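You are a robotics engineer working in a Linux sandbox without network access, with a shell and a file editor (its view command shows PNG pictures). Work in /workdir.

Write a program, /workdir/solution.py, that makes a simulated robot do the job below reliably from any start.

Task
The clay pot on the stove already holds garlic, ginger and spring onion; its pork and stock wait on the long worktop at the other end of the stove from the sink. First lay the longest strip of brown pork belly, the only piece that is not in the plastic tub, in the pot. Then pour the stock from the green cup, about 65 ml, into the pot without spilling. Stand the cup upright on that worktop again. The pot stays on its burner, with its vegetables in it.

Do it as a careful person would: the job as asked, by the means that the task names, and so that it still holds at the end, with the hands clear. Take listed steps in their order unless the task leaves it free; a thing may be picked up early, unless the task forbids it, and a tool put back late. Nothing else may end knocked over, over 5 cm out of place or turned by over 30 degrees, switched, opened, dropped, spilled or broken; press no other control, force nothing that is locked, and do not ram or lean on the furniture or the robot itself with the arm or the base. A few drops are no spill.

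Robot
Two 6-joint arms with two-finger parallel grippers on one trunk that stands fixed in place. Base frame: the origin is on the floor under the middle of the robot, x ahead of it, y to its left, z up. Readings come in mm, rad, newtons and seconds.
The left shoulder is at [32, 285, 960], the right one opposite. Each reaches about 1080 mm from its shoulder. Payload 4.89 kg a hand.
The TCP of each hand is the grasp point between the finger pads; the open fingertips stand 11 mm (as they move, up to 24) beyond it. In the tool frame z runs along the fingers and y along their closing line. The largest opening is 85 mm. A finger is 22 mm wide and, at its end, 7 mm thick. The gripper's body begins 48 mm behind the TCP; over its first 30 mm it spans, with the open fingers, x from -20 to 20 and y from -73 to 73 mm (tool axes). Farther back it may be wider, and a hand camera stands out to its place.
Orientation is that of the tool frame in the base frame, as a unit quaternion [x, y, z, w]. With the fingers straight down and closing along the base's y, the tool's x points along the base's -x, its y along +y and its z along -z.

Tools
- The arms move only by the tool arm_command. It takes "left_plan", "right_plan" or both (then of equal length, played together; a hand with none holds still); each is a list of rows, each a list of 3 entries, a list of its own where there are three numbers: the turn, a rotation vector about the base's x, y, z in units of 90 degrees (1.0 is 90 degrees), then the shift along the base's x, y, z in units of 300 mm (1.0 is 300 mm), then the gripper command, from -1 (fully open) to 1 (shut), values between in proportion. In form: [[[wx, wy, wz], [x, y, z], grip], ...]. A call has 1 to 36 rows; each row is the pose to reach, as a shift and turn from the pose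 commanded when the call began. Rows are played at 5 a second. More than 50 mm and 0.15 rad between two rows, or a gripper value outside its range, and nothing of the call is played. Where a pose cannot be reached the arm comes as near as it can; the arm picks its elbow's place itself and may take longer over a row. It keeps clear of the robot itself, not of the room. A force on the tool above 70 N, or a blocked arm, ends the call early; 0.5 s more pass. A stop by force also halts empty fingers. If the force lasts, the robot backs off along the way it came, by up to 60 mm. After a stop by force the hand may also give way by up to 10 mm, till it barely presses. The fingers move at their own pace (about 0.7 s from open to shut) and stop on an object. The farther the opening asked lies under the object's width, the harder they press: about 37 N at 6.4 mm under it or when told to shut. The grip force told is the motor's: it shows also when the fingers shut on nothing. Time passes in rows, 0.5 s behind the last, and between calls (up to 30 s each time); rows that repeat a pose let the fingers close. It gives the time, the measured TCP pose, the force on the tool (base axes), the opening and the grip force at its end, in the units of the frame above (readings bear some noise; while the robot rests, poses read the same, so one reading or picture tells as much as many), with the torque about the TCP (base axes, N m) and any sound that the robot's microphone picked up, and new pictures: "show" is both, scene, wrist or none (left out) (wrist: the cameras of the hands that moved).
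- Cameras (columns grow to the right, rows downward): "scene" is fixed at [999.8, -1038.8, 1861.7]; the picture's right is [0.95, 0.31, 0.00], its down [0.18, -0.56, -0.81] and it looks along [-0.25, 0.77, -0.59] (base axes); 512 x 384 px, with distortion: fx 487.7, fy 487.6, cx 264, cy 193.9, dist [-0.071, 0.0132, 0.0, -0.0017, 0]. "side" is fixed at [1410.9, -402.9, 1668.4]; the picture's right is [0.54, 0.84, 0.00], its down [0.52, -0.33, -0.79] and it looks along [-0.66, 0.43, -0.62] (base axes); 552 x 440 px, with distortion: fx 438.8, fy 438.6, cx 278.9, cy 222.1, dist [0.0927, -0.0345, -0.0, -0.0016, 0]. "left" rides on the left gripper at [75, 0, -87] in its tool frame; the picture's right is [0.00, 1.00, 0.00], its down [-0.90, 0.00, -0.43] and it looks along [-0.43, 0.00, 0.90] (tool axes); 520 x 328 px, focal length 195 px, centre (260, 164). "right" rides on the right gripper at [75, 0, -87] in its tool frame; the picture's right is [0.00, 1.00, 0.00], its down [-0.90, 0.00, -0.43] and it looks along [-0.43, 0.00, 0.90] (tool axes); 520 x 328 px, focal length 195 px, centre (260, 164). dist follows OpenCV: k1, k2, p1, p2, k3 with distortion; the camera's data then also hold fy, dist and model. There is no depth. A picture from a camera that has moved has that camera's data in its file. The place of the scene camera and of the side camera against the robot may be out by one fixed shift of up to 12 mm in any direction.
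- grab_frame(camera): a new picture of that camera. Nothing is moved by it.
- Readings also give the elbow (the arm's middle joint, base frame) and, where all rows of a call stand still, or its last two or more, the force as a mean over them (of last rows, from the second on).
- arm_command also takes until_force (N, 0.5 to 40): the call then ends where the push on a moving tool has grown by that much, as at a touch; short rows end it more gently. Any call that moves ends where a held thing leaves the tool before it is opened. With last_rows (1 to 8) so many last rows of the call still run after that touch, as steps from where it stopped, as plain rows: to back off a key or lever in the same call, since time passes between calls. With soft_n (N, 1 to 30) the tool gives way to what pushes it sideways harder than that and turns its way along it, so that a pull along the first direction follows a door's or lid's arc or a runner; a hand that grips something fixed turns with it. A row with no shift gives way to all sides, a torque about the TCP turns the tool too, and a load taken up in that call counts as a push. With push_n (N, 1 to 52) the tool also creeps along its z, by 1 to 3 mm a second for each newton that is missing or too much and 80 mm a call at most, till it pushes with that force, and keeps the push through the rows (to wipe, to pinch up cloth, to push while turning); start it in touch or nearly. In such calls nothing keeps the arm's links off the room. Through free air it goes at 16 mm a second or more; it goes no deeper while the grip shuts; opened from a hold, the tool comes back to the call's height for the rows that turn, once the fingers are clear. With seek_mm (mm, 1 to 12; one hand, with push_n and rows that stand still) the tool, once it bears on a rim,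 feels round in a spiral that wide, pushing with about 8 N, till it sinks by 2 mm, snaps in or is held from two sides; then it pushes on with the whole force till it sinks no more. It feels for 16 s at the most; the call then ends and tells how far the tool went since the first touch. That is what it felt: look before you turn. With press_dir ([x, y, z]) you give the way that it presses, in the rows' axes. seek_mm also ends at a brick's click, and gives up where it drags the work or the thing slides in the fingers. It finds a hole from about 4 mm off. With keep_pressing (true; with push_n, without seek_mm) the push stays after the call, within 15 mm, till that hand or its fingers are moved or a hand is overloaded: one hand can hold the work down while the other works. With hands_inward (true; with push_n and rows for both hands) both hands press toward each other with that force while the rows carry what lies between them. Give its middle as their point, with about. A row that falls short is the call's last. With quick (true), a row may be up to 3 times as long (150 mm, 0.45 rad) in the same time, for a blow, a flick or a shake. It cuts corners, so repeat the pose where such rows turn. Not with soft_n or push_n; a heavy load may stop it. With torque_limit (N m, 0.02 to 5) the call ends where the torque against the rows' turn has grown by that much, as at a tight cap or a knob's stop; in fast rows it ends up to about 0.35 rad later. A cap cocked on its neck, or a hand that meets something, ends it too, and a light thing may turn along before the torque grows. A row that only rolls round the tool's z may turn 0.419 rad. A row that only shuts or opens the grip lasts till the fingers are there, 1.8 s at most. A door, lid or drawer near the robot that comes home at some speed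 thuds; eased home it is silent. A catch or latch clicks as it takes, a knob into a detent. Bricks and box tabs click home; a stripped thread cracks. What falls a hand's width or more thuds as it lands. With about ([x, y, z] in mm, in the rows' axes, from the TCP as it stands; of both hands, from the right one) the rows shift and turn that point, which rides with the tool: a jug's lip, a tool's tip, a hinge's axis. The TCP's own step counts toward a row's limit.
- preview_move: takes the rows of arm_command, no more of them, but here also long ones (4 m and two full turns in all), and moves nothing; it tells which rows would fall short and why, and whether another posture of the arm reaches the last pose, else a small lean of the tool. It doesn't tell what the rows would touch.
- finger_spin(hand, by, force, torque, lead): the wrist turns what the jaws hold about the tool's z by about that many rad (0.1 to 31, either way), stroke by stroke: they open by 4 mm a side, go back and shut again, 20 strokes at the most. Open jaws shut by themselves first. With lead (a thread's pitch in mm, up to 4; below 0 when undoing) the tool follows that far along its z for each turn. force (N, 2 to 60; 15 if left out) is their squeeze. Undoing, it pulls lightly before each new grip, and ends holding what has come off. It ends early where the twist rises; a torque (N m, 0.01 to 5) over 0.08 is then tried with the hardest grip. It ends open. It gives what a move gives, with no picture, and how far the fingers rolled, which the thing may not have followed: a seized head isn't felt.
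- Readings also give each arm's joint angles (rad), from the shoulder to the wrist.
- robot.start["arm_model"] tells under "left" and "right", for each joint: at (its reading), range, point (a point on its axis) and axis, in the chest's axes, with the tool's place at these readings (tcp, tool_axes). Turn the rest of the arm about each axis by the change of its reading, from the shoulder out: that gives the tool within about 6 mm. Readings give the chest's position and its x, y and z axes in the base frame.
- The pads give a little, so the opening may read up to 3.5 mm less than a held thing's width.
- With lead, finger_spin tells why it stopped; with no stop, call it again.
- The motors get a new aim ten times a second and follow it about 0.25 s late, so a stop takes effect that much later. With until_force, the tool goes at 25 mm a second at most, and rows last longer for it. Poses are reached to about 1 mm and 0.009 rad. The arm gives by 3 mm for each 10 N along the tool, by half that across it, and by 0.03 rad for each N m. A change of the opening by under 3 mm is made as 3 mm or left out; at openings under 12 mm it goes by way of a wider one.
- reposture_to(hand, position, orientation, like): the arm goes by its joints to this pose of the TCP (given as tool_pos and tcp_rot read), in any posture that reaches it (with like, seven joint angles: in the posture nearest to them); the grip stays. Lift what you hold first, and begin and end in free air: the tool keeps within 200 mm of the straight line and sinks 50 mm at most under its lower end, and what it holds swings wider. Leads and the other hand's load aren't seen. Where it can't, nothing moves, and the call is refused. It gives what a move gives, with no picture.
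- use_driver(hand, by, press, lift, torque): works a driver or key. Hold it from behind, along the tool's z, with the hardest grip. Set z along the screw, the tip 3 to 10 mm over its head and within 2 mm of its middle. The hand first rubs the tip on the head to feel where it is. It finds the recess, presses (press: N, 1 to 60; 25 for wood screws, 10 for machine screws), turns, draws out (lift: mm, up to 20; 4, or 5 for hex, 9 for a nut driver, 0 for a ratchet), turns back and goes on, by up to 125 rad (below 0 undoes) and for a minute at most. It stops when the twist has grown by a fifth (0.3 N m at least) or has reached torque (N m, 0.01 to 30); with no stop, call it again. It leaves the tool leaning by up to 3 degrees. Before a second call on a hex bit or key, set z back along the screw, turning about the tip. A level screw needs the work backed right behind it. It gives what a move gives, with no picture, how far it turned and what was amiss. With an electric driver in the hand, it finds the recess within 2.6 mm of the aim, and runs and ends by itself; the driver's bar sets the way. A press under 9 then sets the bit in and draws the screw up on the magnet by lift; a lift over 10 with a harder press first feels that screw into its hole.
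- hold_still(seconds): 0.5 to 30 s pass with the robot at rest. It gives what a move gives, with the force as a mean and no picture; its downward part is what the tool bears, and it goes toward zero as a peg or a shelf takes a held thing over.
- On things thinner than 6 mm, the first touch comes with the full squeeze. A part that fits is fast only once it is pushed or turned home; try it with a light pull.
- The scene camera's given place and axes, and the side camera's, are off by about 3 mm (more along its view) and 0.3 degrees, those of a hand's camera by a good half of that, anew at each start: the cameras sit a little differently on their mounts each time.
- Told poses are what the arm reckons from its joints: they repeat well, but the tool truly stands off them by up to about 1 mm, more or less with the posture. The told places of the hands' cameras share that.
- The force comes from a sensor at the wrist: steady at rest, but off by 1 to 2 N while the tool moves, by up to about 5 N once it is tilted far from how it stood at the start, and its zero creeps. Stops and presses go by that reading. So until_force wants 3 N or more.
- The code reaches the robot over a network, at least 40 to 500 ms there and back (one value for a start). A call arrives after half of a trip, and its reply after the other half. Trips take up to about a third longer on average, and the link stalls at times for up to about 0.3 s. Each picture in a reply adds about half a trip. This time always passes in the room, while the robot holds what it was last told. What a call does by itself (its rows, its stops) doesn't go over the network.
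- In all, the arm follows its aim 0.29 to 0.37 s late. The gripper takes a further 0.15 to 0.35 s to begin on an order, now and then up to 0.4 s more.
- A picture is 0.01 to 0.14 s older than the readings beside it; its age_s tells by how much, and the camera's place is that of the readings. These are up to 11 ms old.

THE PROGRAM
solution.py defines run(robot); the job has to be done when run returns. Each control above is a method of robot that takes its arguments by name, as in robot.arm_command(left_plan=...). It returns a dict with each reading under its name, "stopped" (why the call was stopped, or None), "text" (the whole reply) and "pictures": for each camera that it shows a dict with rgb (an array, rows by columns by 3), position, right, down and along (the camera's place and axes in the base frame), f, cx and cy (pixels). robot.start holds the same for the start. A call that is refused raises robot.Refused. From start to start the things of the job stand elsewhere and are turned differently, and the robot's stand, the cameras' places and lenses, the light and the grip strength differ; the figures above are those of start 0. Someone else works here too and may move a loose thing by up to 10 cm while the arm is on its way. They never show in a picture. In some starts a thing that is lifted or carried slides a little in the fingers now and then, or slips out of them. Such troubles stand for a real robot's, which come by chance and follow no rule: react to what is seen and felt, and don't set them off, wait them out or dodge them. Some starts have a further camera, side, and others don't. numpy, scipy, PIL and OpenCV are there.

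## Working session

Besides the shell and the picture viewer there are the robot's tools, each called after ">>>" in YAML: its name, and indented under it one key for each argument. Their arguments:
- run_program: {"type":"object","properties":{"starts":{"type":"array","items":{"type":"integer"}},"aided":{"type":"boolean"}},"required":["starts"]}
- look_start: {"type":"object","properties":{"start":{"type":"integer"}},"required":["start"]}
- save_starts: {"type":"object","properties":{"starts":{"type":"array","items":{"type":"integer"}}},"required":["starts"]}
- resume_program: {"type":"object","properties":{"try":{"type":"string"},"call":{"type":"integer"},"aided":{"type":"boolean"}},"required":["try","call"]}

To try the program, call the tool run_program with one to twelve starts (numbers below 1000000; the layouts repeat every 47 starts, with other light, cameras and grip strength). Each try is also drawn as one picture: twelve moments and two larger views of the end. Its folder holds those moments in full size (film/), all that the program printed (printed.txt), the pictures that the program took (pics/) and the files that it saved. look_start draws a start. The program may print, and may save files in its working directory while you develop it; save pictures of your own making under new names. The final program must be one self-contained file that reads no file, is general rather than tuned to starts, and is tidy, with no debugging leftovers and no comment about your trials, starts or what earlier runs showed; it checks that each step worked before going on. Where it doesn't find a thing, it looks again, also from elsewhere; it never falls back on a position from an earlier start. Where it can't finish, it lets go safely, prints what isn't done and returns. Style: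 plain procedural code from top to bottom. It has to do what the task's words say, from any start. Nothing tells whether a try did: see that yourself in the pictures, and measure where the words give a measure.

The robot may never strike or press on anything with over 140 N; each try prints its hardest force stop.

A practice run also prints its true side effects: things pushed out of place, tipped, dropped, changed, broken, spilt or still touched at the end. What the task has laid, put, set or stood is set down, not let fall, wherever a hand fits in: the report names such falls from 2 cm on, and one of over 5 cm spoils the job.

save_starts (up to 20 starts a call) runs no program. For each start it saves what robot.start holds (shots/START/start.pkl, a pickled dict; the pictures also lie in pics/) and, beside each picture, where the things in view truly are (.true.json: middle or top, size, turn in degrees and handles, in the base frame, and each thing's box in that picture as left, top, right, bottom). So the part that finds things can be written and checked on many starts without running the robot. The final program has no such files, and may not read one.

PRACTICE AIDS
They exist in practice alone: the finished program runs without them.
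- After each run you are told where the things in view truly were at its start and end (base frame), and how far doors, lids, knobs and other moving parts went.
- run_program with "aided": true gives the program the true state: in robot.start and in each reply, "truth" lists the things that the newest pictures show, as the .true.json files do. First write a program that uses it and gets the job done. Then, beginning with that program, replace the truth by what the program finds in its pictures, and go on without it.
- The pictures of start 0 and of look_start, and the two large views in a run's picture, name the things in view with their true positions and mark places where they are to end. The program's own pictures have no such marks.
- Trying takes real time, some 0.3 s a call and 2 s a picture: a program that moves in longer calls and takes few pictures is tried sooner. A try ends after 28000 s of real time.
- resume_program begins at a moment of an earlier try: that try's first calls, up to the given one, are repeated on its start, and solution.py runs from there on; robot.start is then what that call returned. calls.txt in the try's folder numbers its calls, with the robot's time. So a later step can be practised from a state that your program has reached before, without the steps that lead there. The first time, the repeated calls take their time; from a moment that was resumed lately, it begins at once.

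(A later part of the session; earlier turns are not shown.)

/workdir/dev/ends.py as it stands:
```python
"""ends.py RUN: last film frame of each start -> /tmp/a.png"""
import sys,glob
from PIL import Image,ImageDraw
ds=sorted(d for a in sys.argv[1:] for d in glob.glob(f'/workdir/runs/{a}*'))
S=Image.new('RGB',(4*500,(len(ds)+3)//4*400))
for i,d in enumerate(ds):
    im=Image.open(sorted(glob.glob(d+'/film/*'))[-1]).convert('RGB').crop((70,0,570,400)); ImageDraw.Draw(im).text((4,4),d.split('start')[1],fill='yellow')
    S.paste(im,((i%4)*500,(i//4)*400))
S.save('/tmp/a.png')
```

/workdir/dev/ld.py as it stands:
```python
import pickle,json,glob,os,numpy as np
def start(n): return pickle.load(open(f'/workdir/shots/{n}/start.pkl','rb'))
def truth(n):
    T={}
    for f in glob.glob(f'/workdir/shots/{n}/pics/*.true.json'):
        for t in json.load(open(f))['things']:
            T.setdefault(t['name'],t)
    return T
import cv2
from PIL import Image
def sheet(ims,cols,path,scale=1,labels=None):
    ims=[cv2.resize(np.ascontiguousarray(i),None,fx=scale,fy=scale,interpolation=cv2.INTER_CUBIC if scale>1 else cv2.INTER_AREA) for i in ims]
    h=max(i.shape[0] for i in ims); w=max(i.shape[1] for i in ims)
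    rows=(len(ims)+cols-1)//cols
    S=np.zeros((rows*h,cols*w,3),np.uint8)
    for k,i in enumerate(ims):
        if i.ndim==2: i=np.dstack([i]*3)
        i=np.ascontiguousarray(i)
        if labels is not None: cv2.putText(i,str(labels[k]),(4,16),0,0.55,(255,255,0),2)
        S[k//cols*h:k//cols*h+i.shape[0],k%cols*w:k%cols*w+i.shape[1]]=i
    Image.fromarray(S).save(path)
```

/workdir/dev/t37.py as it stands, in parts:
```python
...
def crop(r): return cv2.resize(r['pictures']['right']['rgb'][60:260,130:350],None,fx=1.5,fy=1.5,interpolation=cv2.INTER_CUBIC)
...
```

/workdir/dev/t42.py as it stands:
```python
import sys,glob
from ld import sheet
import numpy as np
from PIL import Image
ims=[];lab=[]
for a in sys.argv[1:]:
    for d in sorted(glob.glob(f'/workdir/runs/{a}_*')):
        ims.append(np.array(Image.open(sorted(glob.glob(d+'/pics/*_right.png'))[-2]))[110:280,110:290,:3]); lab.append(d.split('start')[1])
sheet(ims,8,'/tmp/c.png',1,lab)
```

View /tmp/d.png

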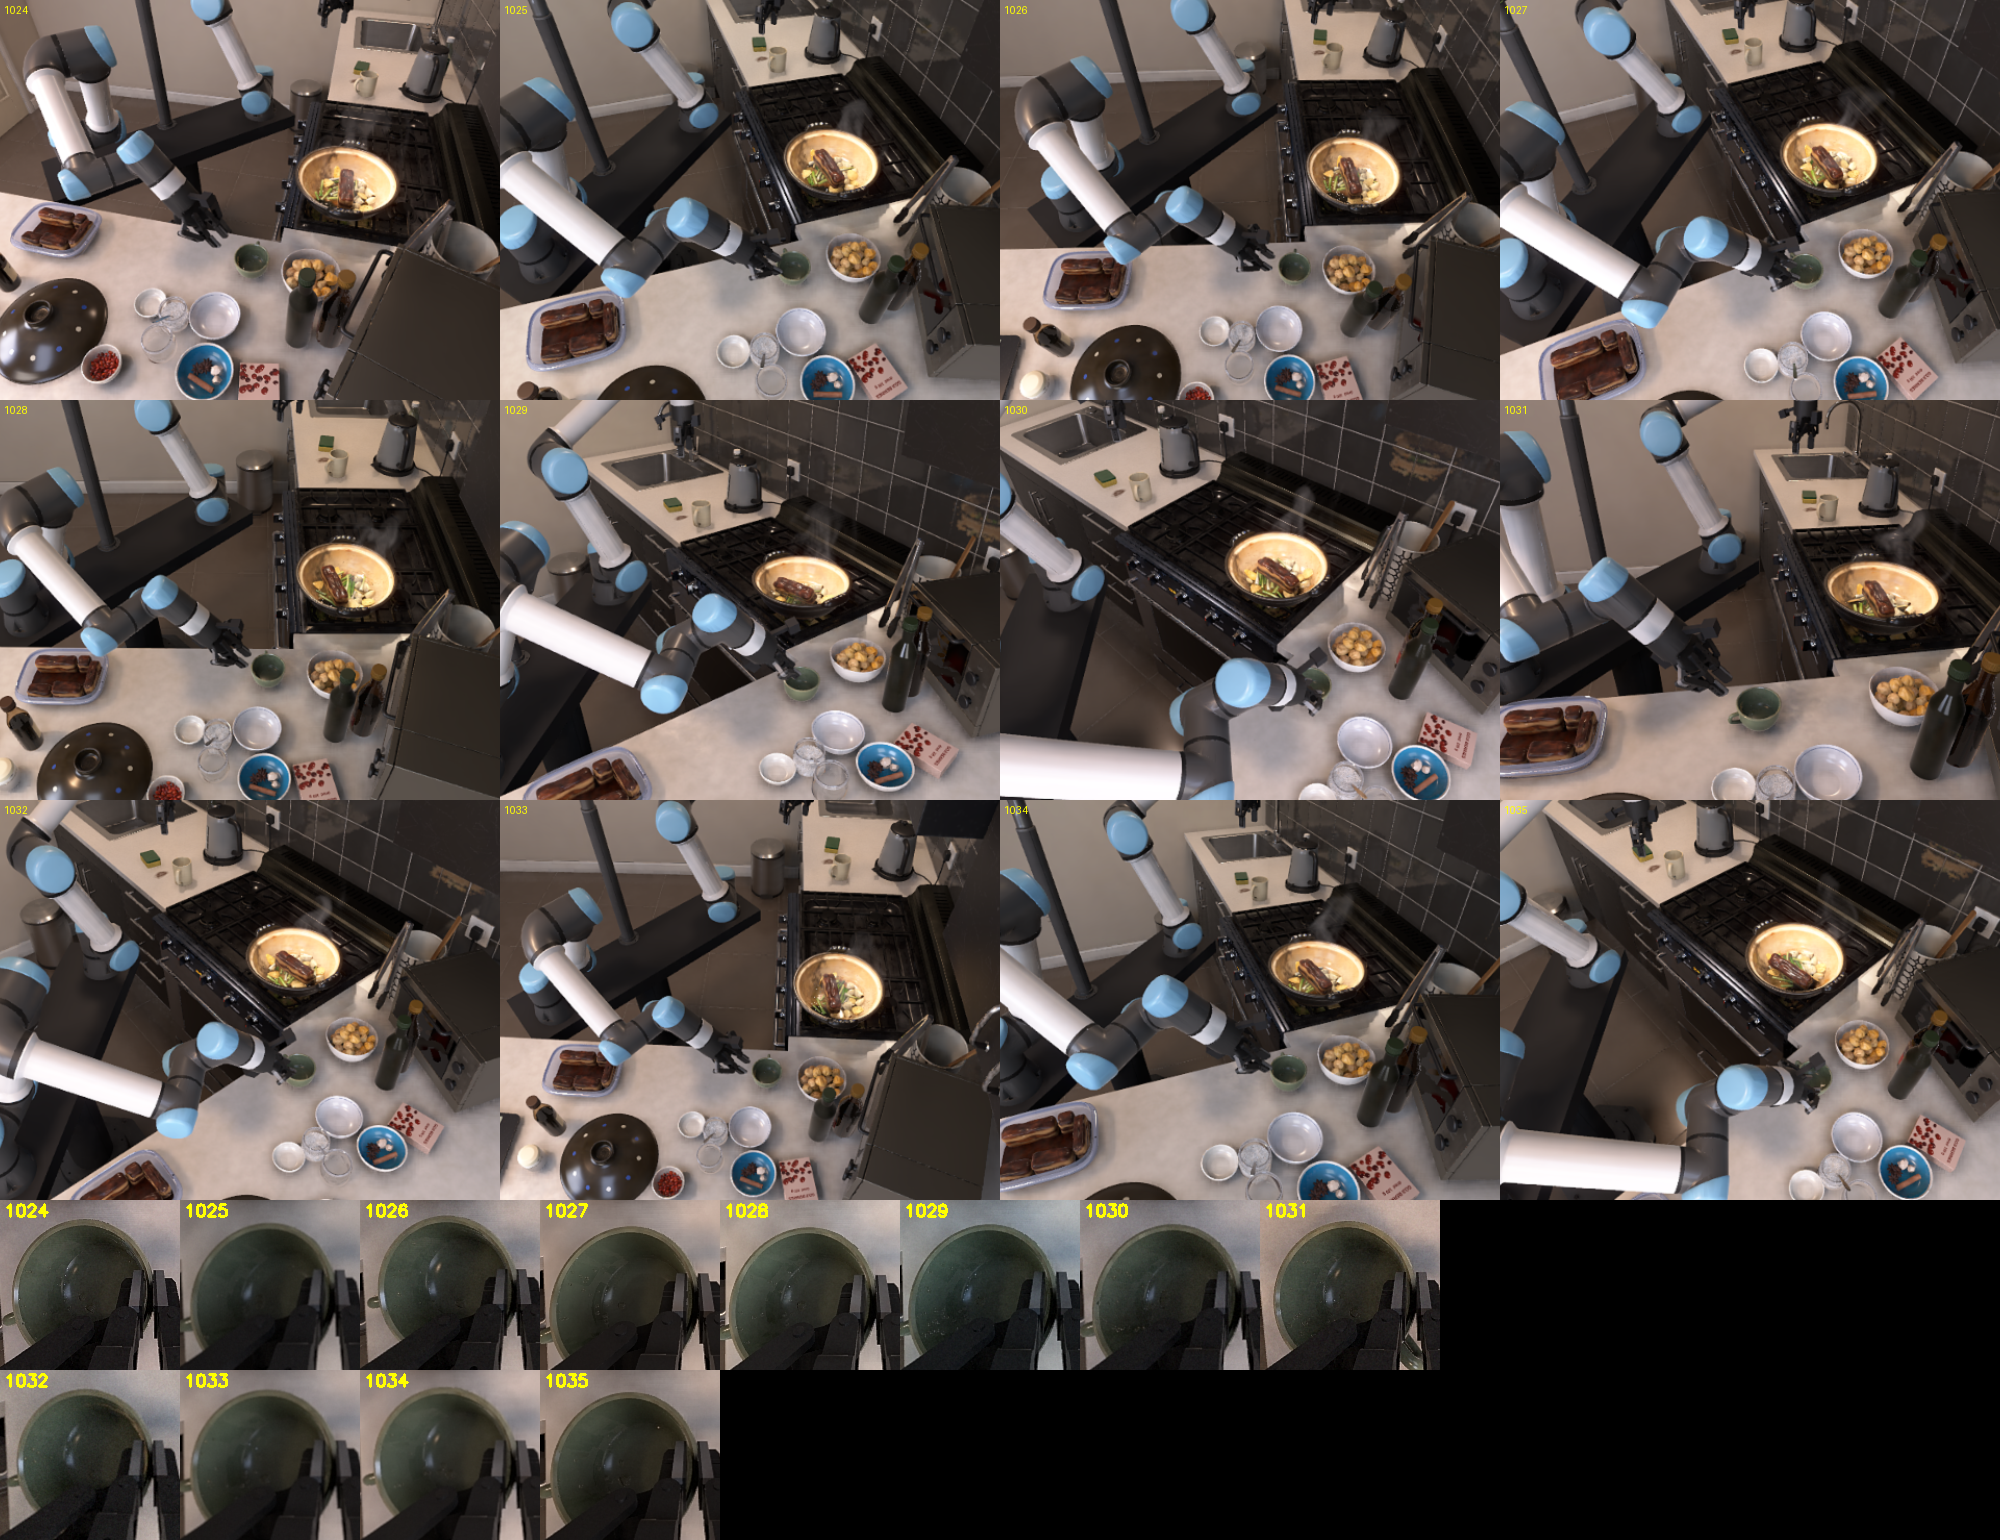

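>>> run_program:
  starts: [1036,1037,1038,1039,1040,1041,1042,1043,1044,1045,1046]

```text
start 1036: the program ran to its end; ended at 97 s after 35 calls; force stops 0; side effects: none; picture: runs/041_start1036/film.png
truly, at the start (base frame, mm): long pork belly strip middle [660.0, -260.0, 934.0], turned 91.0 degrees; clay pot middle [743.0, 247.0, 993.0], turned -135.0 degrees; green cup middle [973.0, -207.0, 935.0], turned 127.0 degrees; worktop top [615.0, -700.0, 910.0], turned -135.0 degrees; ginger slice middle [670.0, 301.0, 963.0], turned -146.0 degrees; garlic clove middle [672.0, 256.0, 954.0], turned 156.0 degrees; ginger slice middle [685.0, 234.0, 952.0], turned -135.0 degrees; spring onion piece middle [684.0, 288.0, 959.0], turned 50.0 degrees; oven dial middle [439.0, 286.0, 866.0], turned to 0.0 degrees (shut 0.0, open 270.0); spring onion piece middle [700.0, 201.0, 954.0], turned -68.0 degrees; spring onion piece middle [700.0, 216.0, 955.0], turned -62.0 degrees; rear right burner knob middle [536.0, 189.0, 866.0], turned to 0.0 degrees (shut 0.0, open 270.0); spring onion piece middle [706.0, 235.0, 956.0], turned 106.0 degrees; spring onion piece middle [698.0, 287.0, 953.0], turned -86.0 degrees; spring onion piece middle [709.0, 274.0, 952.0], turned 100.0 degrees; pork belly cube middle [404.0, -477.0, 935.0], turned -130.0 degrees
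truly, at the end (base frame, mm): long pork belly strip middle [731.0, 251.0, 981.0], turned 141.0 degrees; clay pot middle [743.0, 247.0, 993.0], turned -135.0 degrees; green cup middle [784.0, -111.0, 935.0], turned 135.0 degrees; worktop top [615.0, -700.0, 910.0], turned -135.0 degrees; small white bowl middle [887.0, -276.0, 931.0], turned -135.0 degrees; sugar jar middle [829.0, -357.0, 937.0], turned -135.0 degrees; sugar spoon middle [839.0, -376.0, 951.0], turned -70.0 degrees; peeled chestnut middle [888.0, -55.0, 952.0], turned 127.0 degrees; peeled chestnut middle [918.0, -75.0, 962.0], turned 118.0 degrees; peeled chestnut middle [884.0, -30.0, 963.0], turned 111.0 degrees; peeled chestnut middle [913.0, -52.0, 966.0], turned -140.0 degrees; peeled chestnut middle [912.0, -67.0, 944.0], turned -71.0 degrees; peeled chestnut middle [883.0, -36.0, 940.0], turned -118.0 degrees; sauce dish middle [766.0, -394.0, 923.0], turned -135.0 degrees; peeled chestnut middle [906.0, -18.0, 973.0], turned 46.0 degrees; peeled chestnut middle [919.0, -40.0, 948.0], turned 79.0 degrees
truly, parts that move: oven dial turns from 0 (shut) to 270 (open) degrees: 0 at the start, 0 to 0 on the way, 0 at the end; rear right burner knob turns from 0 (shut) to 270 (open) degrees: 0 at the start, 0 to 0 on the way, 0 at the end; front left burner knob turns from 0 (shut) to 270 (open) degrees: 0 at the start, 0 to 0 on the way, 0 at the end; rear left burner knob turns from 0 (shut) to 270 (open) degrees: 0 at the start, 0 to 0 on the way, 0 at the end
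Done.

start 1037: the program ran to its end; ended at 103 s after 41 calls; force stops 0; side effects: none; picture: runs/041_start1037/film.png
truly, at the start (base frame, mm): long pork belly strip middle [722.0, -248.0, 934.0], turned -41.0 degrees; clay pot middle [778.0, 283.0, 993.0], turned -135.0 degrees; green cup middle [1008.0, -171.0, 935.0], turned 127.0 degrees; worktop top [651.0, -665.0, 910.0], turned -135.0 degrees; ginger slice middle [706.0, 337.0, 963.0], turned -146.0 degrees; garlic clove middle [707.0, 291.0, 954.0], turned 156.0 degrees; spring onion piece middle [719.0, 323.0, 959.0], turned 50.0 degrees; ginger slice middle [720.0, 269.0, 952.0], turned -135.0 degrees; oven dial middle [474.0, 322.0, 866.0], turned to 0.0 degrees (shut 0.0, open 270.0); spring onion piece middle [733.0, 322.0, 953.0], turned -86.0 degrees; spring onion piece middle [741.0, 271.0, 956.0], turned 106.0 degrees; spring onion piece middle [735.0, 252.0, 955.0], turned -62.0 degrees; spring onion piece middle [736.0, 237.0, 954.0], turned -68.0 degrees; spring onion piece middle [744.0, 309.0, 952.0], turned 100.0 degrees; rear right burner knob middle [571.0, 225.0, 866.0], turned to 0.0 degrees (shut 0.0, open 270.0); spring onion piece middle [752.0, 316.0, 952.0], turned 97.0 degrees
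truly, at the end (base frame, mm): long pork belly strip middle [772.0, 286.0, 981.0], turned -37.0 degrees; clay pot middle [778.0, 283.0, 993.0], turned -135.0 degrees; green cup middle [809.0, -88.0, 935.0], turned 141.0 degrees; small white bowl middle [923.0, -241.0, 931.0], turned -135.0 degrees; sugar jar middle [865.0, -322.0, 937.0], turned -135.0 degrees; sugar spoon middle [875.0, -341.0, 951.0], turned -70.0 degrees; peeled chestnut middle [923.0, -19.0, 952.0], turned 127.0 degrees; peeled chestnut middle [954.0, -39.0, 962.0], turned 118.0 degrees; sauce dish middle [801.0, -358.0, 923.0], turned -135.0 degrees; peeled chestnut middle [919.0, 5.0, 963.0], turned 111.0 degrees; peeled chestnut middle [948.0, -31.0, 944.0], turned -71.0 degrees; peeled chestnut middle [949.0, -17.0, 966.0], turned -140.0 degrees; peeled chestnut middle [918.0, -1.0, 940.0], turned -118.0 degrees; peeled chestnut middle [941.0, 17.0, 973.0], turned 46.0 degrees; peeled chestnut middle [954.0, -5.0, 948.0], turned 79.0 degrees; peeled chestnut middle [910.0, 29.0, 944.0], turned 51.0 degrees
truly, parts that move: oven dial turns from 0 (shut) to 270 (open) degrees: 0 at the start, 0 to 0 on the way, 0 at the end; rear right burner knob turns from 0 (shut) to 270 (open) degrees: 0 at the start, 0 to 0 on the way, 0 at the end; front left burner knob turns from 0 (shut) to 270 (open) degrees: 0 at the start, 0 to 0 on the way, 0 at the end; rear left burner knob turns from 0 (shut) to 270 (open) degrees: 0 at the start, 0 to 0 on the way, 0 at the end
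Done.

start 1038: the program ran to its end; ended at 98 s after 36 calls; force stops 0; side effects: none; picture: runs/041_start1038/film.png
truly, at the start (base frame, mm): long pork belly strip middle [676.0, -230.0, 934.0], turned -48.0 degrees; clay pot middle [778.0, 283.0, 993.0], turned -135.0 degrees; green cup middle [1008.0, -171.0, 935.0], turned 127.0 degrees; worktop top [651.0, -665.0, 910.0], turned -135.0 degrees; oven dial middle [474.0, 322.0, 866.0], turned to 0.0 degrees (shut 0.0, open 270.0)
truly, at the end (base frame, mm): long pork belly strip middle [776.0, 284.0, 980.0], turned -39.0 degrees; clay pot middle [778.0, 283.0, 993.0], turned -135.0 degrees; green cup middle [809.0, -87.0, 935.0], turned 140.0 degrees; worktop top [651.0, -665.0, 910.0], turned -135.0 degrees; small white bowl middle [923.0, -241.0, 931.0], turned -135.0 degrees; sugar jar middle [865.0, -322.0, 937.0], turned -135.0 degrees; sugar spoon middle [874.0, -341.0, 951.0], turned -70.0 degrees; peeled chestnut middle [923.0, -19.0, 952.0], turned 127.0 degrees; peeled chestnut middle [954.0, -39.0, 962.0], turned 118.0 degrees; sauce dish middle [801.0, -359.0, 923.0], turned -135.0 degrees; peeled chestnut middle [919.0, 5.0, 963.0], turned 111.0 degrees; peeled chestnut middle [948.0, -32.0, 944.0], turned -71.0 degrees; peeled chestnut middle [949.0, -17.0, 966.0], turned -140.0 degrees; peeled chestnut middle [918.0, -1.0, 940.0], turned -118.0 degrees; peeled chestnut middle [941.0, 17.0, 973.0], turned 46.0 degrees; peeled chestnut middle [954.0, -5.0, 948.0], turned 79.0 degrees
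truly, parts that move: oven dial turns from 0 (shut) to 270 (open) degrees: 0 at the start, 0 to 0 on the way, 0 at the end; front left burner knob turns from 0 (shut) to 270 (open) degrees: 0 at the start, 0 to 0 on the way, 0 at the end; cutlery drawer slides from 0 (shut) to 420 (open) mm: 0 at the start, 0 to 0 on the way, 0 at the end
Done.

start 1039: the program ran to its end; ended at 96 s after 37 calls; force stops 0; side effects: none; picture: runs/041_start1039/film.png
truly, at the start (base frame, mm): long pork belly strip middle [841.0, -71.0, 934.0], turned 158.0 degrees; clay pot middle [813.0, 318.0, 993.0], turned -135.0 degrees; green cup middle [1044.0, -136.0, 935.0], turned 127.0 degrees; worktop top [686.0, -629.0, 910.0], turned -135.0 degrees; lid middle [574.0, -628.0, 1093.0], turned -135.0 degrees; soy sauce bottle middle [574.0, -628.0, 1004.0], turned -135.0 degrees; short pork belly piece middle [468.0, -542.0, 933.0], turned -135.0 degrees; red pork belly strip middle [418.0, -463.0, 936.0], turned -134.0 degrees; plastic tub middle [474.0, -474.0, 938.0], turned -135.0 degrees; thick pork belly piece middle [523.0, -488.0, 938.0], turned -135.0 degrees; pork belly cube middle [475.0, -406.0, 935.0], turned -130.0 degrees; narrow pork belly strip middle [529.0, -416.0, 935.0], turned -43.0 degrees; kitchen scale tare button middle [388.0, -805.0, 929.0], slid to -0.0 (shut 0.0, open 2.0); dial middle [622.0, -721.0, 958.0], turned to 0.0 degrees (shut 0.0, open 355.0); kitchen timer middle [622.0, -721.0, 927.0], turned -125.0 degrees; kitchen scale middle [488.0, -827.0, 919.0], turned -135.0 degrees
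truly, at the end (base frame, mm): long pork belly strip middle [797.0, 296.0, 980.0], turned 141.0 degrees; clay pot middle [813.0, 318.0, 993.0], turned -135.0 degrees; green cup middle [849.0, -53.0, 935.0], turned 139.0 degrees; worktop top [686.0, -629.0, 910.0], turned -135.0 degrees; small white bowl middle [958.0, -206.0, 931.0], turned -135.0 degrees; sugar jar middle [900.0, -286.0, 937.0], turned -135.0 degrees; sugar spoon middle [910.0, -306.0, 951.0], turned -70.0 degrees; peeled chestnut middle [958.0, 16.0, 952.0], turned 127.0 degrees; peeled chestnut middle [989.0, -4.0, 962.0], turned 118.0 degrees; peeled chestnut middle [955.0, 41.0, 963.0], turned 111.0 degrees; peeled chestnut middle [983.0, 4.0, 944.0], turned -71.0 degrees; sauce dish middle [836.0, -323.0, 923.0], turned -135.0 degrees; peeled chestnut middle [984.0, 19.0, 966.0], turned -140.0 degrees; peeled chestnut middle [953.0, 35.0, 940.0], turned -118.0 degrees; peeled chestnut middle [976.0, 52.0, 973.0], turned 46.0 degrees; peeled chestnut middle [990.0, 31.0, 948.0], turned 79.0 degrees
truly, parts that move: kitchen scale tare button slides from 0 (shut) to 2 (open) mm: -0 at the start, -0 to -0 on the way, -0 at the end; dial turns from 0 (shut) to 355 (open) degrees: 0 at the start, 0 to 0 on the way, 0 at the end
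Done.

start 1040: the program ran to its end; ended at 85 s after 35 calls; force stops 0; side effects: none; picture: runs/041_start1040/film.png
truly, at the start (base frame, mm): long pork belly strip middle [781.0, -126.0, 934.0], turned 78.0 degrees; clay pot middle [778.0, 283.0, 993.0], turned -135.0 degrees; green cup middle [1008.0, -171.0, 935.0], turned 127.0 degrees; worktop top [651.0, -665.0, 910.0], turned -135.0 degrees; ginger slice middle [706.0, 337.0, 963.0], turned -146.0 degrees; garlic clove middle [707.0, 291.0, 954.0], turned 156.0 degrees; spring onion piece middle [719.0, 323.0, 959.0], turned 50.0 degrees; ginger slice middle [720.0, 269.0, 952.0], turned -135.0 degrees; oven dial middle [474.0, 322.0, 866.0], turned to 0.0 degrees (shut 0.0, open 270.0); spring onion piece middle [733.0, 322.0, 953.0], turned -86.0 degrees; spring onion piece middle [741.0, 271.0, 956.0], turned 106.0 degrees; spring onion piece middle [735.0, 252.0, 955.0], turned -62.0 degrees; spring onion piece middle [736.0, 237.0, 954.0], turned -68.0 degrees; spring onion piece middle [744.0, 309.0, 952.0], turned 100.0 degrees; rear right burner knob middle [571.0, 225.0, 866.0], turned to 0.0 degrees (shut 0.0, open 270.0); spring onion piece middle [752.0, 316.0, 952.0], turned 97.0 degrees
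truly, at the end (base frame, mm): long pork belly strip middle [773.0, 282.0, 980.0], turned 141.0 degrees; clay pot middle [778.0, 283.0, 993.0], turned -135.0 degrees; green cup middle [827.0, -73.0, 935.0], turned 126.0 degrees; worktop top [651.0, -665.0, 910.0], turned -135.0 degrees; small white bowl middle [923.0, -241.0, 931.0], turned -135.0 degrees; sugar jar middle [865.0, -322.0, 937.0], turned -135.0 degrees; sugar spoon middle [875.0, -341.0, 951.0], turned -70.0 degrees; peeled chestnut middle [923.0, -19.0, 952.0], turned 127.0 degrees; peeled chestnut middle [954.0, -39.0, 962.0], turned 118.0 degrees; peeled chestnut middle [919.0, 5.0, 963.0], turned 111.0 degrees; peeled chestnut middle [949.0, -17.0, 966.0], turned -140.0 degrees; peeled chestnut middle [948.0, -31.0, 944.0], turned -71.0 degrees; peeled chestnut middle [918.0, -1.0, 940.0], turned -118.0 degrees; sauce dish middle [801.0, -358.0, 923.0], turned -135.0 degrees; peeled chestnut middle [941.0, 17.0, 973.0], turned 46.0 degrees; peeled chestnut middle [954.0, -5.0, 948.0], turned 79.0 degrees
truly, parts that move: oven dial turns from 0 (shut) to 270 (open) degrees: 0 at the start, 0 to 0 on the way, 0 at the end; rear right burner knob turns from 0 (shut) to 270 (open) degrees: 0 at the start, 0 to 0 on the way, 0 at the end; front left burner knob turns from 0 (shut) to 270 (open) degrees: 0 at the start, 0 to 0 on the way, 0 at the end; rear left burner knob turns from 0 (shut) to 270 (open) degrees: 0 at the start, 0 to 0 on the way, 0 at the end
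Done.

start 1041: the program ran to its end; ended at 84 s after 36 calls; force stops 0; side effects: none; picture: runs/041_start1041/film.png
truly, at the start (base frame, mm): long pork belly strip middle [739.0, -215.0, 934.0], turned 140.0 degrees; clay pot middle [742.0, 248.0, 993.0], turned -135.0 degrees; green cup middle [783.0, -95.0, 935.0], turned 51.0 degrees; worktop top [615.0, -700.0, 910.0], turned -135.0 degrees; ginger slice middle [670.0, 301.0, 963.0], turned -146.0 degrees; garlic clove middle [672.0, 256.0, 954.0], turned 156.0 degrees; ginger slice middle [685.0, 234.0, 952.0], turned -135.0 degrees; spring onion piece middle [684.0, 288.0, 959.0], turned 50.0 degrees; oven dial middle [439.0, 286.0, 866.0], turned to 0.0 degrees (shut 0.0, open 270.0); rear right burner knob middle [536.0, 190.0, 866.0], turned to 0.0 degrees (shut 0.0, open 270.0); spring onion piece middle [700.0, 201.0, 954.0], turned -68.0 degrees; spring onion piece middle [700.0, 216.0, 955.0], turned -62.0 degrees; spring onion piece middle [706.0, 236.0, 956.0], turned 106.0 degrees; spring onion piece middle [698.0, 287.0, 953.0], turned -86.0 degrees; spring onion piece middle [709.0, 274.0, 952.0], turned 100.0 degrees; spring onion piece middle [717.0, 281.0, 952.0], turned 97.0 degrees
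truly, at the end (base frame, mm): long pork belly strip middle [735.0, 249.0, 981.0], turned 144.0 degrees; clay pot middle [742.0, 248.0, 993.0], turned -135.0 degrees; green cup middle [698.0, -222.0, 935.0], turned 50.0 degrees; sauce dish middle [766.0, -394.0, 923.0], turned -135.0 degrees; sugar jar middle [830.0, -357.0, 937.0], turned -135.0 degrees; sugar spoon middle [839.0, -376.0, 951.0], turned -70.0 degrees; small white bowl middle [887.0, -276.0, 931.0], turned -135.0 degrees; empty glass jar middle [880.0, -416.0, 939.0], turned -135.0 degrees; narrow pork belly strip middle [458.0, -486.0, 935.0], turned -43.0 degrees; pork belly cube middle [404.0, -477.0, 935.0], turned -130.0 degrees; goji berry dish middle [859.0, -541.0, 928.0], turned -135.0 degrees; star anise middle [971.0, -343.0, 921.0], turned -135.0 degrees; star anise middle [971.0, -366.0, 923.0], turned -116.0 degrees; star anise middle [980.0, -350.0, 930.0], turned -102.0 degrees; clay pot lid middle [687.0, -630.0, 949.0], turned -135.0 degrees; peeled chestnut middle [888.0, -55.0, 952.0], turned 127.0 degrees
truly, parts that move: oven dial turns from 0 (shut) to 270 (open) degrees: 0 at the start, 0 to 0 on the way, 0 at the end; rear right burner knob turns from 0 (shut) to 270 (open) degrees: 0 at the start, 0 to 0 on the way, 0 at the end; front left burner knob turns from 0 (shut) to 270 (open) degrees: 0 at the start, 0 to 0 on the way, 0 at the end; rear left burner knob turns from 0 (shut) to 270 (open) degrees: 0 at the start, 0 to 0 on the way, 0 at the end
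Done.

start 1042: the program ran to its end; ended at 87 s after 36 calls; force stops 0; side effects: none; picture: runs/041_start1042/film.png
truly, at the start (base frame, mm): long pork belly strip middle [797.0, -126.0, 934.0], turned 1.0 degrees; clay pot middle [742.0, 248.0, 993.0], turned -135.0 degrees; green cup middle [973.0, -207.0, 935.0], turned 127.0 degrees; worktop top [615.0, -700.0, 910.0], turned -135.0 degrees
truly, at the end (base frame, mm): long pork belly strip middle [736.0, 244.0, 980.0], turned -37.0 degrees; clay pot middle [742.0, 248.0, 993.0], turned -135.0 degrees; green cup middle [786.0, -115.0, 935.0], turned 134.0 degrees; worktop top [615.0, -700.0, 910.0], turned -135.0 degrees; small white bowl middle [887.0, -276.0, 931.0], turned -135.0 degrees; sugar jar middle [830.0, -357.0, 937.0], turned -135.0 degrees; sugar spoon middle [839.0, -376.0, 951.0], turned -70.0 degrees; peeled chestnut middle [888.0, -55.0, 952.0], turned 127.0 degrees; peeled chestnut middle [918.0, -74.0, 962.0], turned 118.0 degrees; peeled chestnut middle [884.0, -30.0, 963.0], turned 111.0 degrees; peeled chestnut middle [913.0, -52.0, 966.0], turned -140.0 degrees; peeled chestnut middle [912.0, -67.0, 944.0], turned -71.0 degrees; sauce dish middle [766.0, -394.0, 923.0], turned -135.0 degrees; peeled chestnut middle [883.0, -36.0, 940.0], turned -118.0 degrees; peeled chestnut middle [906.0, -18.0, 973.0], turned 46.0 degrees; peeled chestnut middle [919.0, -40.0, 948.0], turned 79.0 degrees
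Done.

start 1043: the program ran to its end; ended at 99 s after 42 calls; force stops 0; side effects: none; picture: runs/041_start1043/film.png
truly, at the start (base frame, mm): long pork belly strip middle [695.0, -244.0, 934.0], turned -45.0 degrees; clay pot middle [778.0, 283.0, 993.0], turned -135.0 degrees; green cup middle [1008.0, -171.0, 935.0], turned 127.0 degrees; worktop top [651.0, -665.0, 910.0], turned -135.0 degrees; pork belly cube middle [439.0, -442.0, 935.0], turned -130.0 degrees; narrow pork belly strip middle [493.0, -451.0, 935.0], turned -43.0 degrees
truly, at the end (base frame, mm): long pork belly strip middle [776.0, 284.0, 980.0], turned -42.0 degrees; clay pot middle [778.0, 283.0, 993.0], turned -135.0 degrees; green cup middle [810.0, -85.0, 935.0], turned 140.0 degrees; worktop top [651.0, -665.0, 910.0], turned -135.0 degrees; small white bowl middle [923.0, -241.0, 931.0], turned -135.0 degrees; sugar jar middle [865.0, -322.0, 937.0], turned -135.0 degrees; sugar spoon middle [874.0, -341.0, 951.0], turned -70.0 degrees; peeled chestnut middle [923.0, -19.0, 952.0], turned 127.0 degrees; peeled chestnut middle [954.0, -39.0, 962.0], turned 118.0 degrees; peeled chestnut middle [919.0, 5.0, 963.0], turned 111.0 degrees; sauce dish middle [801.0, -359.0, 923.0], turned -135.0 degrees; peeled chestnut middle [948.0, -32.0, 944.0], turned -71.0 degrees; peeled chestnut middle [949.0, -17.0, 966.0], turned -140.0 degrees; peeled chestnut middle [918.0, -1.0, 940.0], turned -118.0 degrees; peeled chestnut middle [941.0, 17.0, 973.0], turned 46.0 degrees; peeled chestnut middle [954.0, -5.0, 948.0], turned 79.0 degrees
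truly, parts that move: cutlery drawer slides from 0 (shut) to 420 (open) mm: 0 at the start, 0 to 0 on the way, 0 at the end
Done.

start 1044: the program ran to its end; ended at 82 s after 35 calls; force stops 0; side effects: none; picture: runs/041_start1044/film.png
truly, at the start (base frame, mm): long pork belly strip middle [712.0, -155.0, 934.0], turned 48.0 degrees; clay pot middle [813.0, 318.0, 993.0], turned -135.0 degrees; green cup middle [1044.0, -136.0, 935.0], turned 127.0 degrees; worktop top [686.0, -629.0, 910.0], turned -135.0 degrees; oven dial middle [510.0, 357.0, 866.0], turned to 0.0 degrees (shut 0.0, open 270.0); pork belly cube middle [474.0, -406.0, 935.0], turned -130.0 degrees
truly, at the end (base frame, mm): long pork belly strip middle [795.0, 305.0, 980.0], turned 143.0 degrees; clay pot middle [813.0, 317.0, 993.0], turned -135.0 degrees; green cup middle [850.0, -48.0, 935.0], turned 137.0 degrees; small white bowl middle [958.0, -206.0, 931.0], turned -135.0 degrees; sugar jar middle [900.0, -286.0, 937.0], turned -135.0 degrees; sugar spoon middle [910.0, -306.0, 951.0], turned -70.0 degrees; peeled chestnut middle [958.0, 16.0, 952.0], turned 127.0 degrees; peeled chestnut middle [989.0, -4.0, 962.0], turned 118.0 degrees; peeled chestnut middle [955.0, 41.0, 963.0], turned 111.0 degrees; peeled chestnut middle [983.0, 4.0, 944.0], turned -71.0 degrees; peeled chestnut middle [984.0, 19.0, 966.0], turned -140.0 degrees; sauce dish middle [836.0, -323.0, 923.0], turned -135.0 degrees; peeled chestnut middle [976.0, 52.0, 973.0], turned 46.0 degrees; peeled chestnut middle [990.0, 31.0, 948.0], turned 79.0 degrees; peeled chestnut middle [946.0, 64.0, 944.0], turned 51.0 degrees; peeled chestnut middle [1015.0, 5.0, 944.0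], turned -155.0 degrees
truly, parts that move: oven dial turns from 0 (shut) to 270 (open) degrees: 0 at the start, 0 to 0 on the way, 0 at the end; front left burner knob turns from 0 (shut) to 270 (open) degrees: 0 at the start, 0 to 0 on the way, 0 at the end; rear left burner knob turns from 0 (shut) to 270 (open) degrees: 0 at the start, 0 to 0 on the way, 0 at the end; toaster oven timer dial turns from 0 (shut) to 270 (open) degrees: 0 at the start, 0 to 0 on the way, 0 at the end
Done.

start 1045: the program ran to its end; ended at 96 s after 35 calls; force stops 0; side effects: none; picture: runs/041_start1045/film.png
truly, at the start (base frame, mm): long pork belly strip middle [712.0, -321.0, 934.0], turned -129.0 degrees; clay pot middle [813.0, 247.0, 993.0], turned -135.0 degrees; green cup middle [1044.0, -207.0, 935.0], turned 127.0 degrees; worktop top [686.0, -700.0, 910.0], turned -135.0 degrees
truly, at the end (base frame, mm): long pork belly strip middle [812.0, 248.0, 980.0], turned -42.0 degrees; clay pot middle [813.0, 247.0, 993.0], turned -135.0 degrees; green cup middle [848.0, -118.0, 935.0], turned 141.0 degrees; worktop top [686.0, -700.0, 910.0], turned -135.0 degrees; small white bowl middle [958.0, -276.0, 931.0], turned -135.0 degrees; sugar jar middle [900.0, -357.0, 937.0], turned -135.0 degrees; sugar spoon middle [910.0, -376.0, 951.0], turned -70.0 degrees; peeled chestnut middle [958.0, -55.0, 952.0], turned 127.0 degrees; peeled chestnut middle [989.0, -75.0, 962.0], turned 118.0 degrees; peeled chestnut middle [955.0, -30.0, 963.0], turned 111.0 degrees; peeled chestnut middle [983.0, -67.0, 944.0], turned -71.0 degrees; peeled chestnut middle [984.0, -52.0, 966.0], turned -140.0 degrees; peeled chestnut middle [953.0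, -36.0, 940.0], turned -118.0 degrees; sauce dish middle [836.0, -394.0, 923.0], turned -135.0 degrees; peeled chestnut middle [976.0, -18.0, 973.0], turned 46.0 degrees; peeled chestnut middle [990.0, -40.0, 948.0], turned 79.0 degrees
truly, parts that move: front left burner knob turns from 0 (shut) to 270 (open) degrees: 0 at the start, 0 to 0 on the way, 0 at the end; cutlery drawer slides from 0 (shut) to 420 (open) mm: 0 at the start, 0 to 0 on the way, 0 at the end
Done.

start 1046: the program ran to its end; ended at 84 s after 35 calls; force stops 0; side effects: none; picture: runs/041_start1046/film.png
truly, at the start (base frame, mm): long pork belly strip middle [730.0, -190.0, 934.0], turned 86.0 degrees; clay pot middle [742.0, 248.0, 993.0], turned -135.0 degrees; green cup middle [973.0, -207.0, 935.0], turned 127.0 degrees; worktop top [615.0, -700.0, 910.0], turned -135.0 degrees
truly, at the end (base frame, mm): long pork belly strip middle [738.0, 248.0, 981.0], turned 142.0 degrees; clay pot middle [742.0, 248.0, 993.0], turned -135.0 degrees; green cup middle [785.0, -112.0, 935.0], turned 135.0 degrees; small white bowl middle [887.0, -276.0, 931.0], turned -135.0 degrees; sugar jar middle [830.0, -357.0, 937.0], turned -135.0 degrees; sugar spoon middle [839.0, -376.0, 951.0], turned -70.0 degrees; peeled chestnut middle [888.0, -55.0, 952.0], turned 127.0 degrees; peeled chestnut middle [918.0, -74.0, 962.0], turned 118.0 degrees; peeled chestnut middle [884.0, -30.0, 963.0], turned 111.0 degrees; peeled chestnut middle [913.0, -52.0, 966.0], turned -140.0 degrees; peeled chestnut middle [912.0, -67.0, 944.0], turned -71.0 degrees; peeled chestnut middle [883.0, -36.0, 940.0], turned -118.0 degrees; sauce dish middle [766.0, -394.0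, 923.0], turned -135.0 degrees; peeled chestnut middle [906.0, -18.0, 973.0], turned 46.0 degrees; peeled chestnut middle [919.0, -40.0, 948.0], turned 79.0 degrees; peeled chestnut middle [875.0, -7.0, 944.0], turned 51.0 degrees
Done.
```

```bash
cd /workdir/dev; python ends.py 041; python t42.py 041; python -c "
from PIL import Image
a=Image.open('/tmp/a.png'); c=Image.open('/tmp/c.png')
s=Image.new('RGB',(a.width,a.height+c.height)); s.paste(a,(0,0)); s.paste(c,(0,a.height)); s.resize((1600,1232),Image.LANCZOS).save('/tmp/d.png')"; cmp ../solution.py ../runs/041_start1046/solution.py && echo same; grep -nE "open\(|pickle|truth|\.load\(" ../solution.py; grep -l Setback ../runs/0{32,39,40,41}_*/printed.txt
```

```text
same
../runs/032_start1003/printed.txt
../runs/032_start1005/printed.txt
```

View /tmp/d.png

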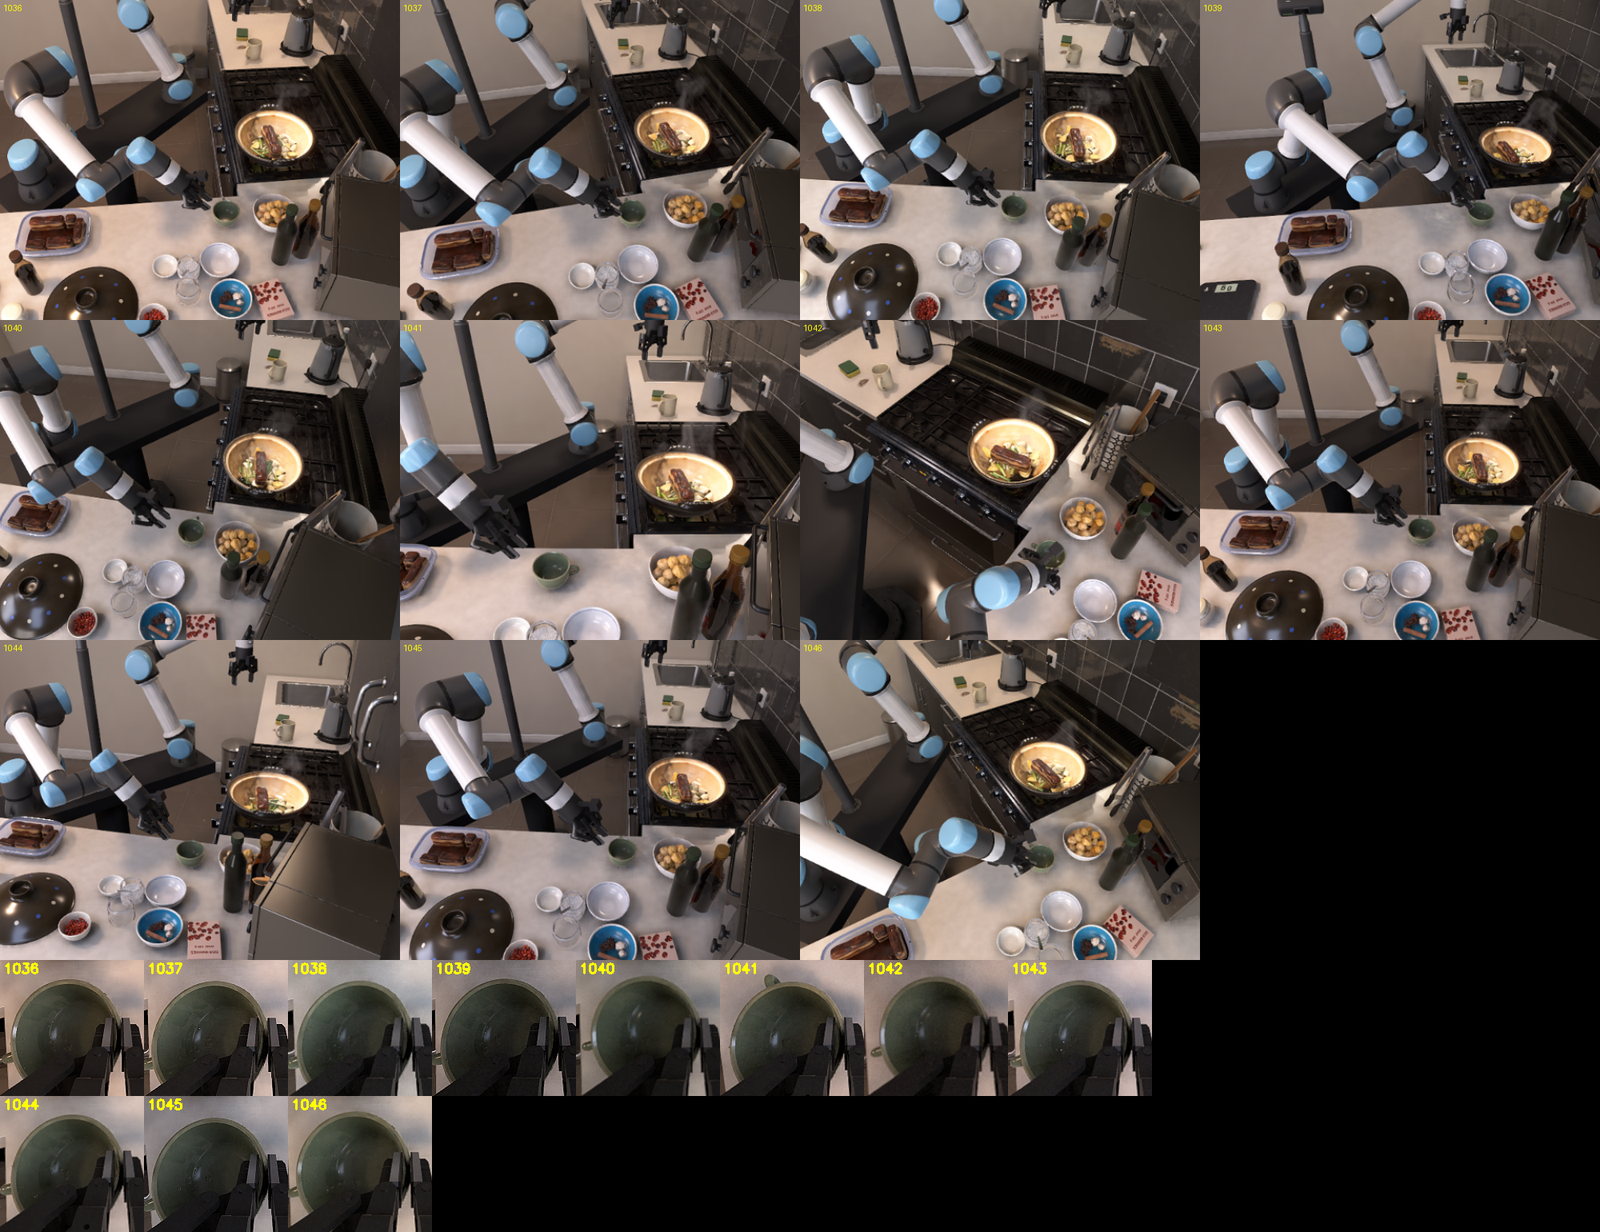

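```bash
cd /workdir/runs/041_start1044; ls film; python -c "
from PIL import Image
import glob
fs=sorted(glob.glob('film/*'))
s=Image.new('RGB',(1600,840))
for i,f in enumerate([fs[0],fs[-2],fs[-1]]):
    s.paste(Image.open(f).convert('RGB').crop((320,150,480,360)).resize((400,525),Image.LANCZOS),(i*400,0))
s.paste(Image.open(sorted(glob.glob('pics/*_right.png'))[-1]).resize((500,315)),(0,525))
F=Image.open('film.png'); s.paste(F.crop((0,600,640,1000)).resize((504,315)),(520,525))
s.crop((0,0,1200,840)).save('/tmp/c.png')"
```

```text
00_0s.png
01_8s.png
02_14s.png
03_20s.png
04_25s.png
05_35s.png
06_47s.png
07_55s.png
08_63s.png
09_71s.png
10_78s.png
11_82s.png
```

View /tmp/c.png

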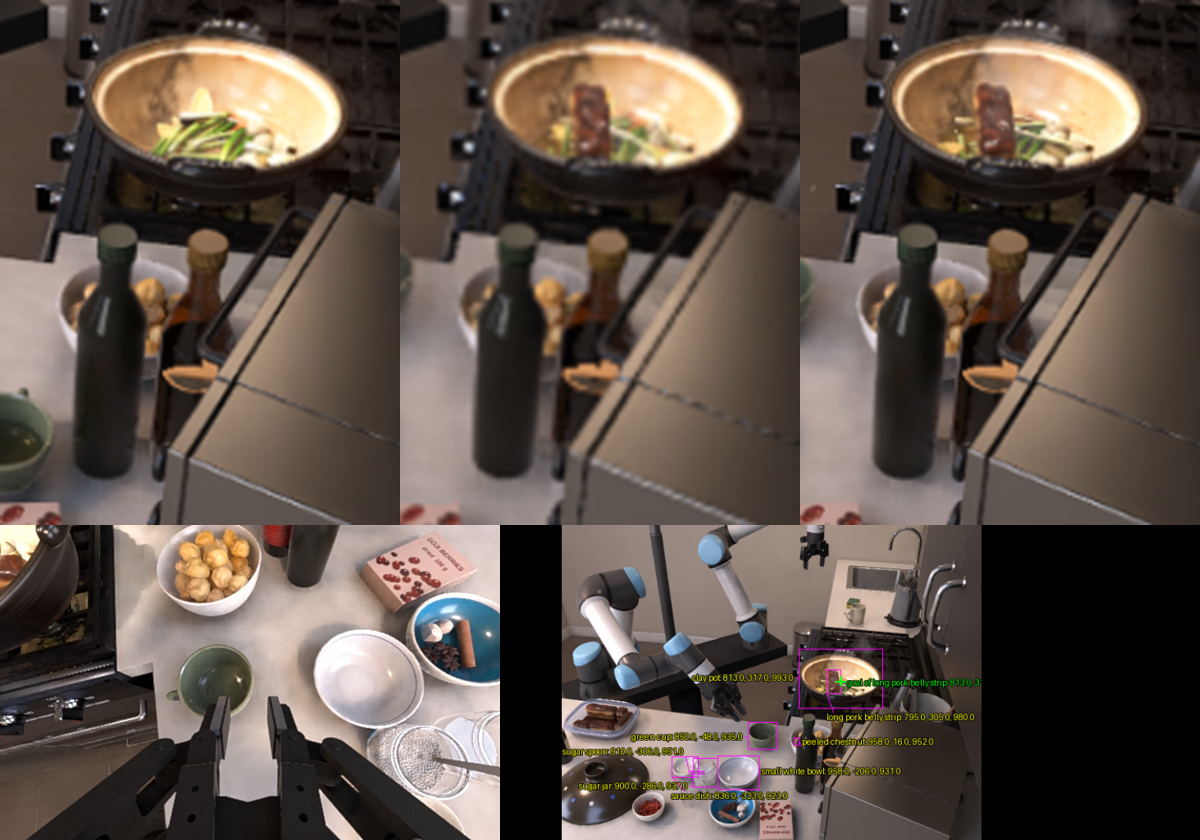

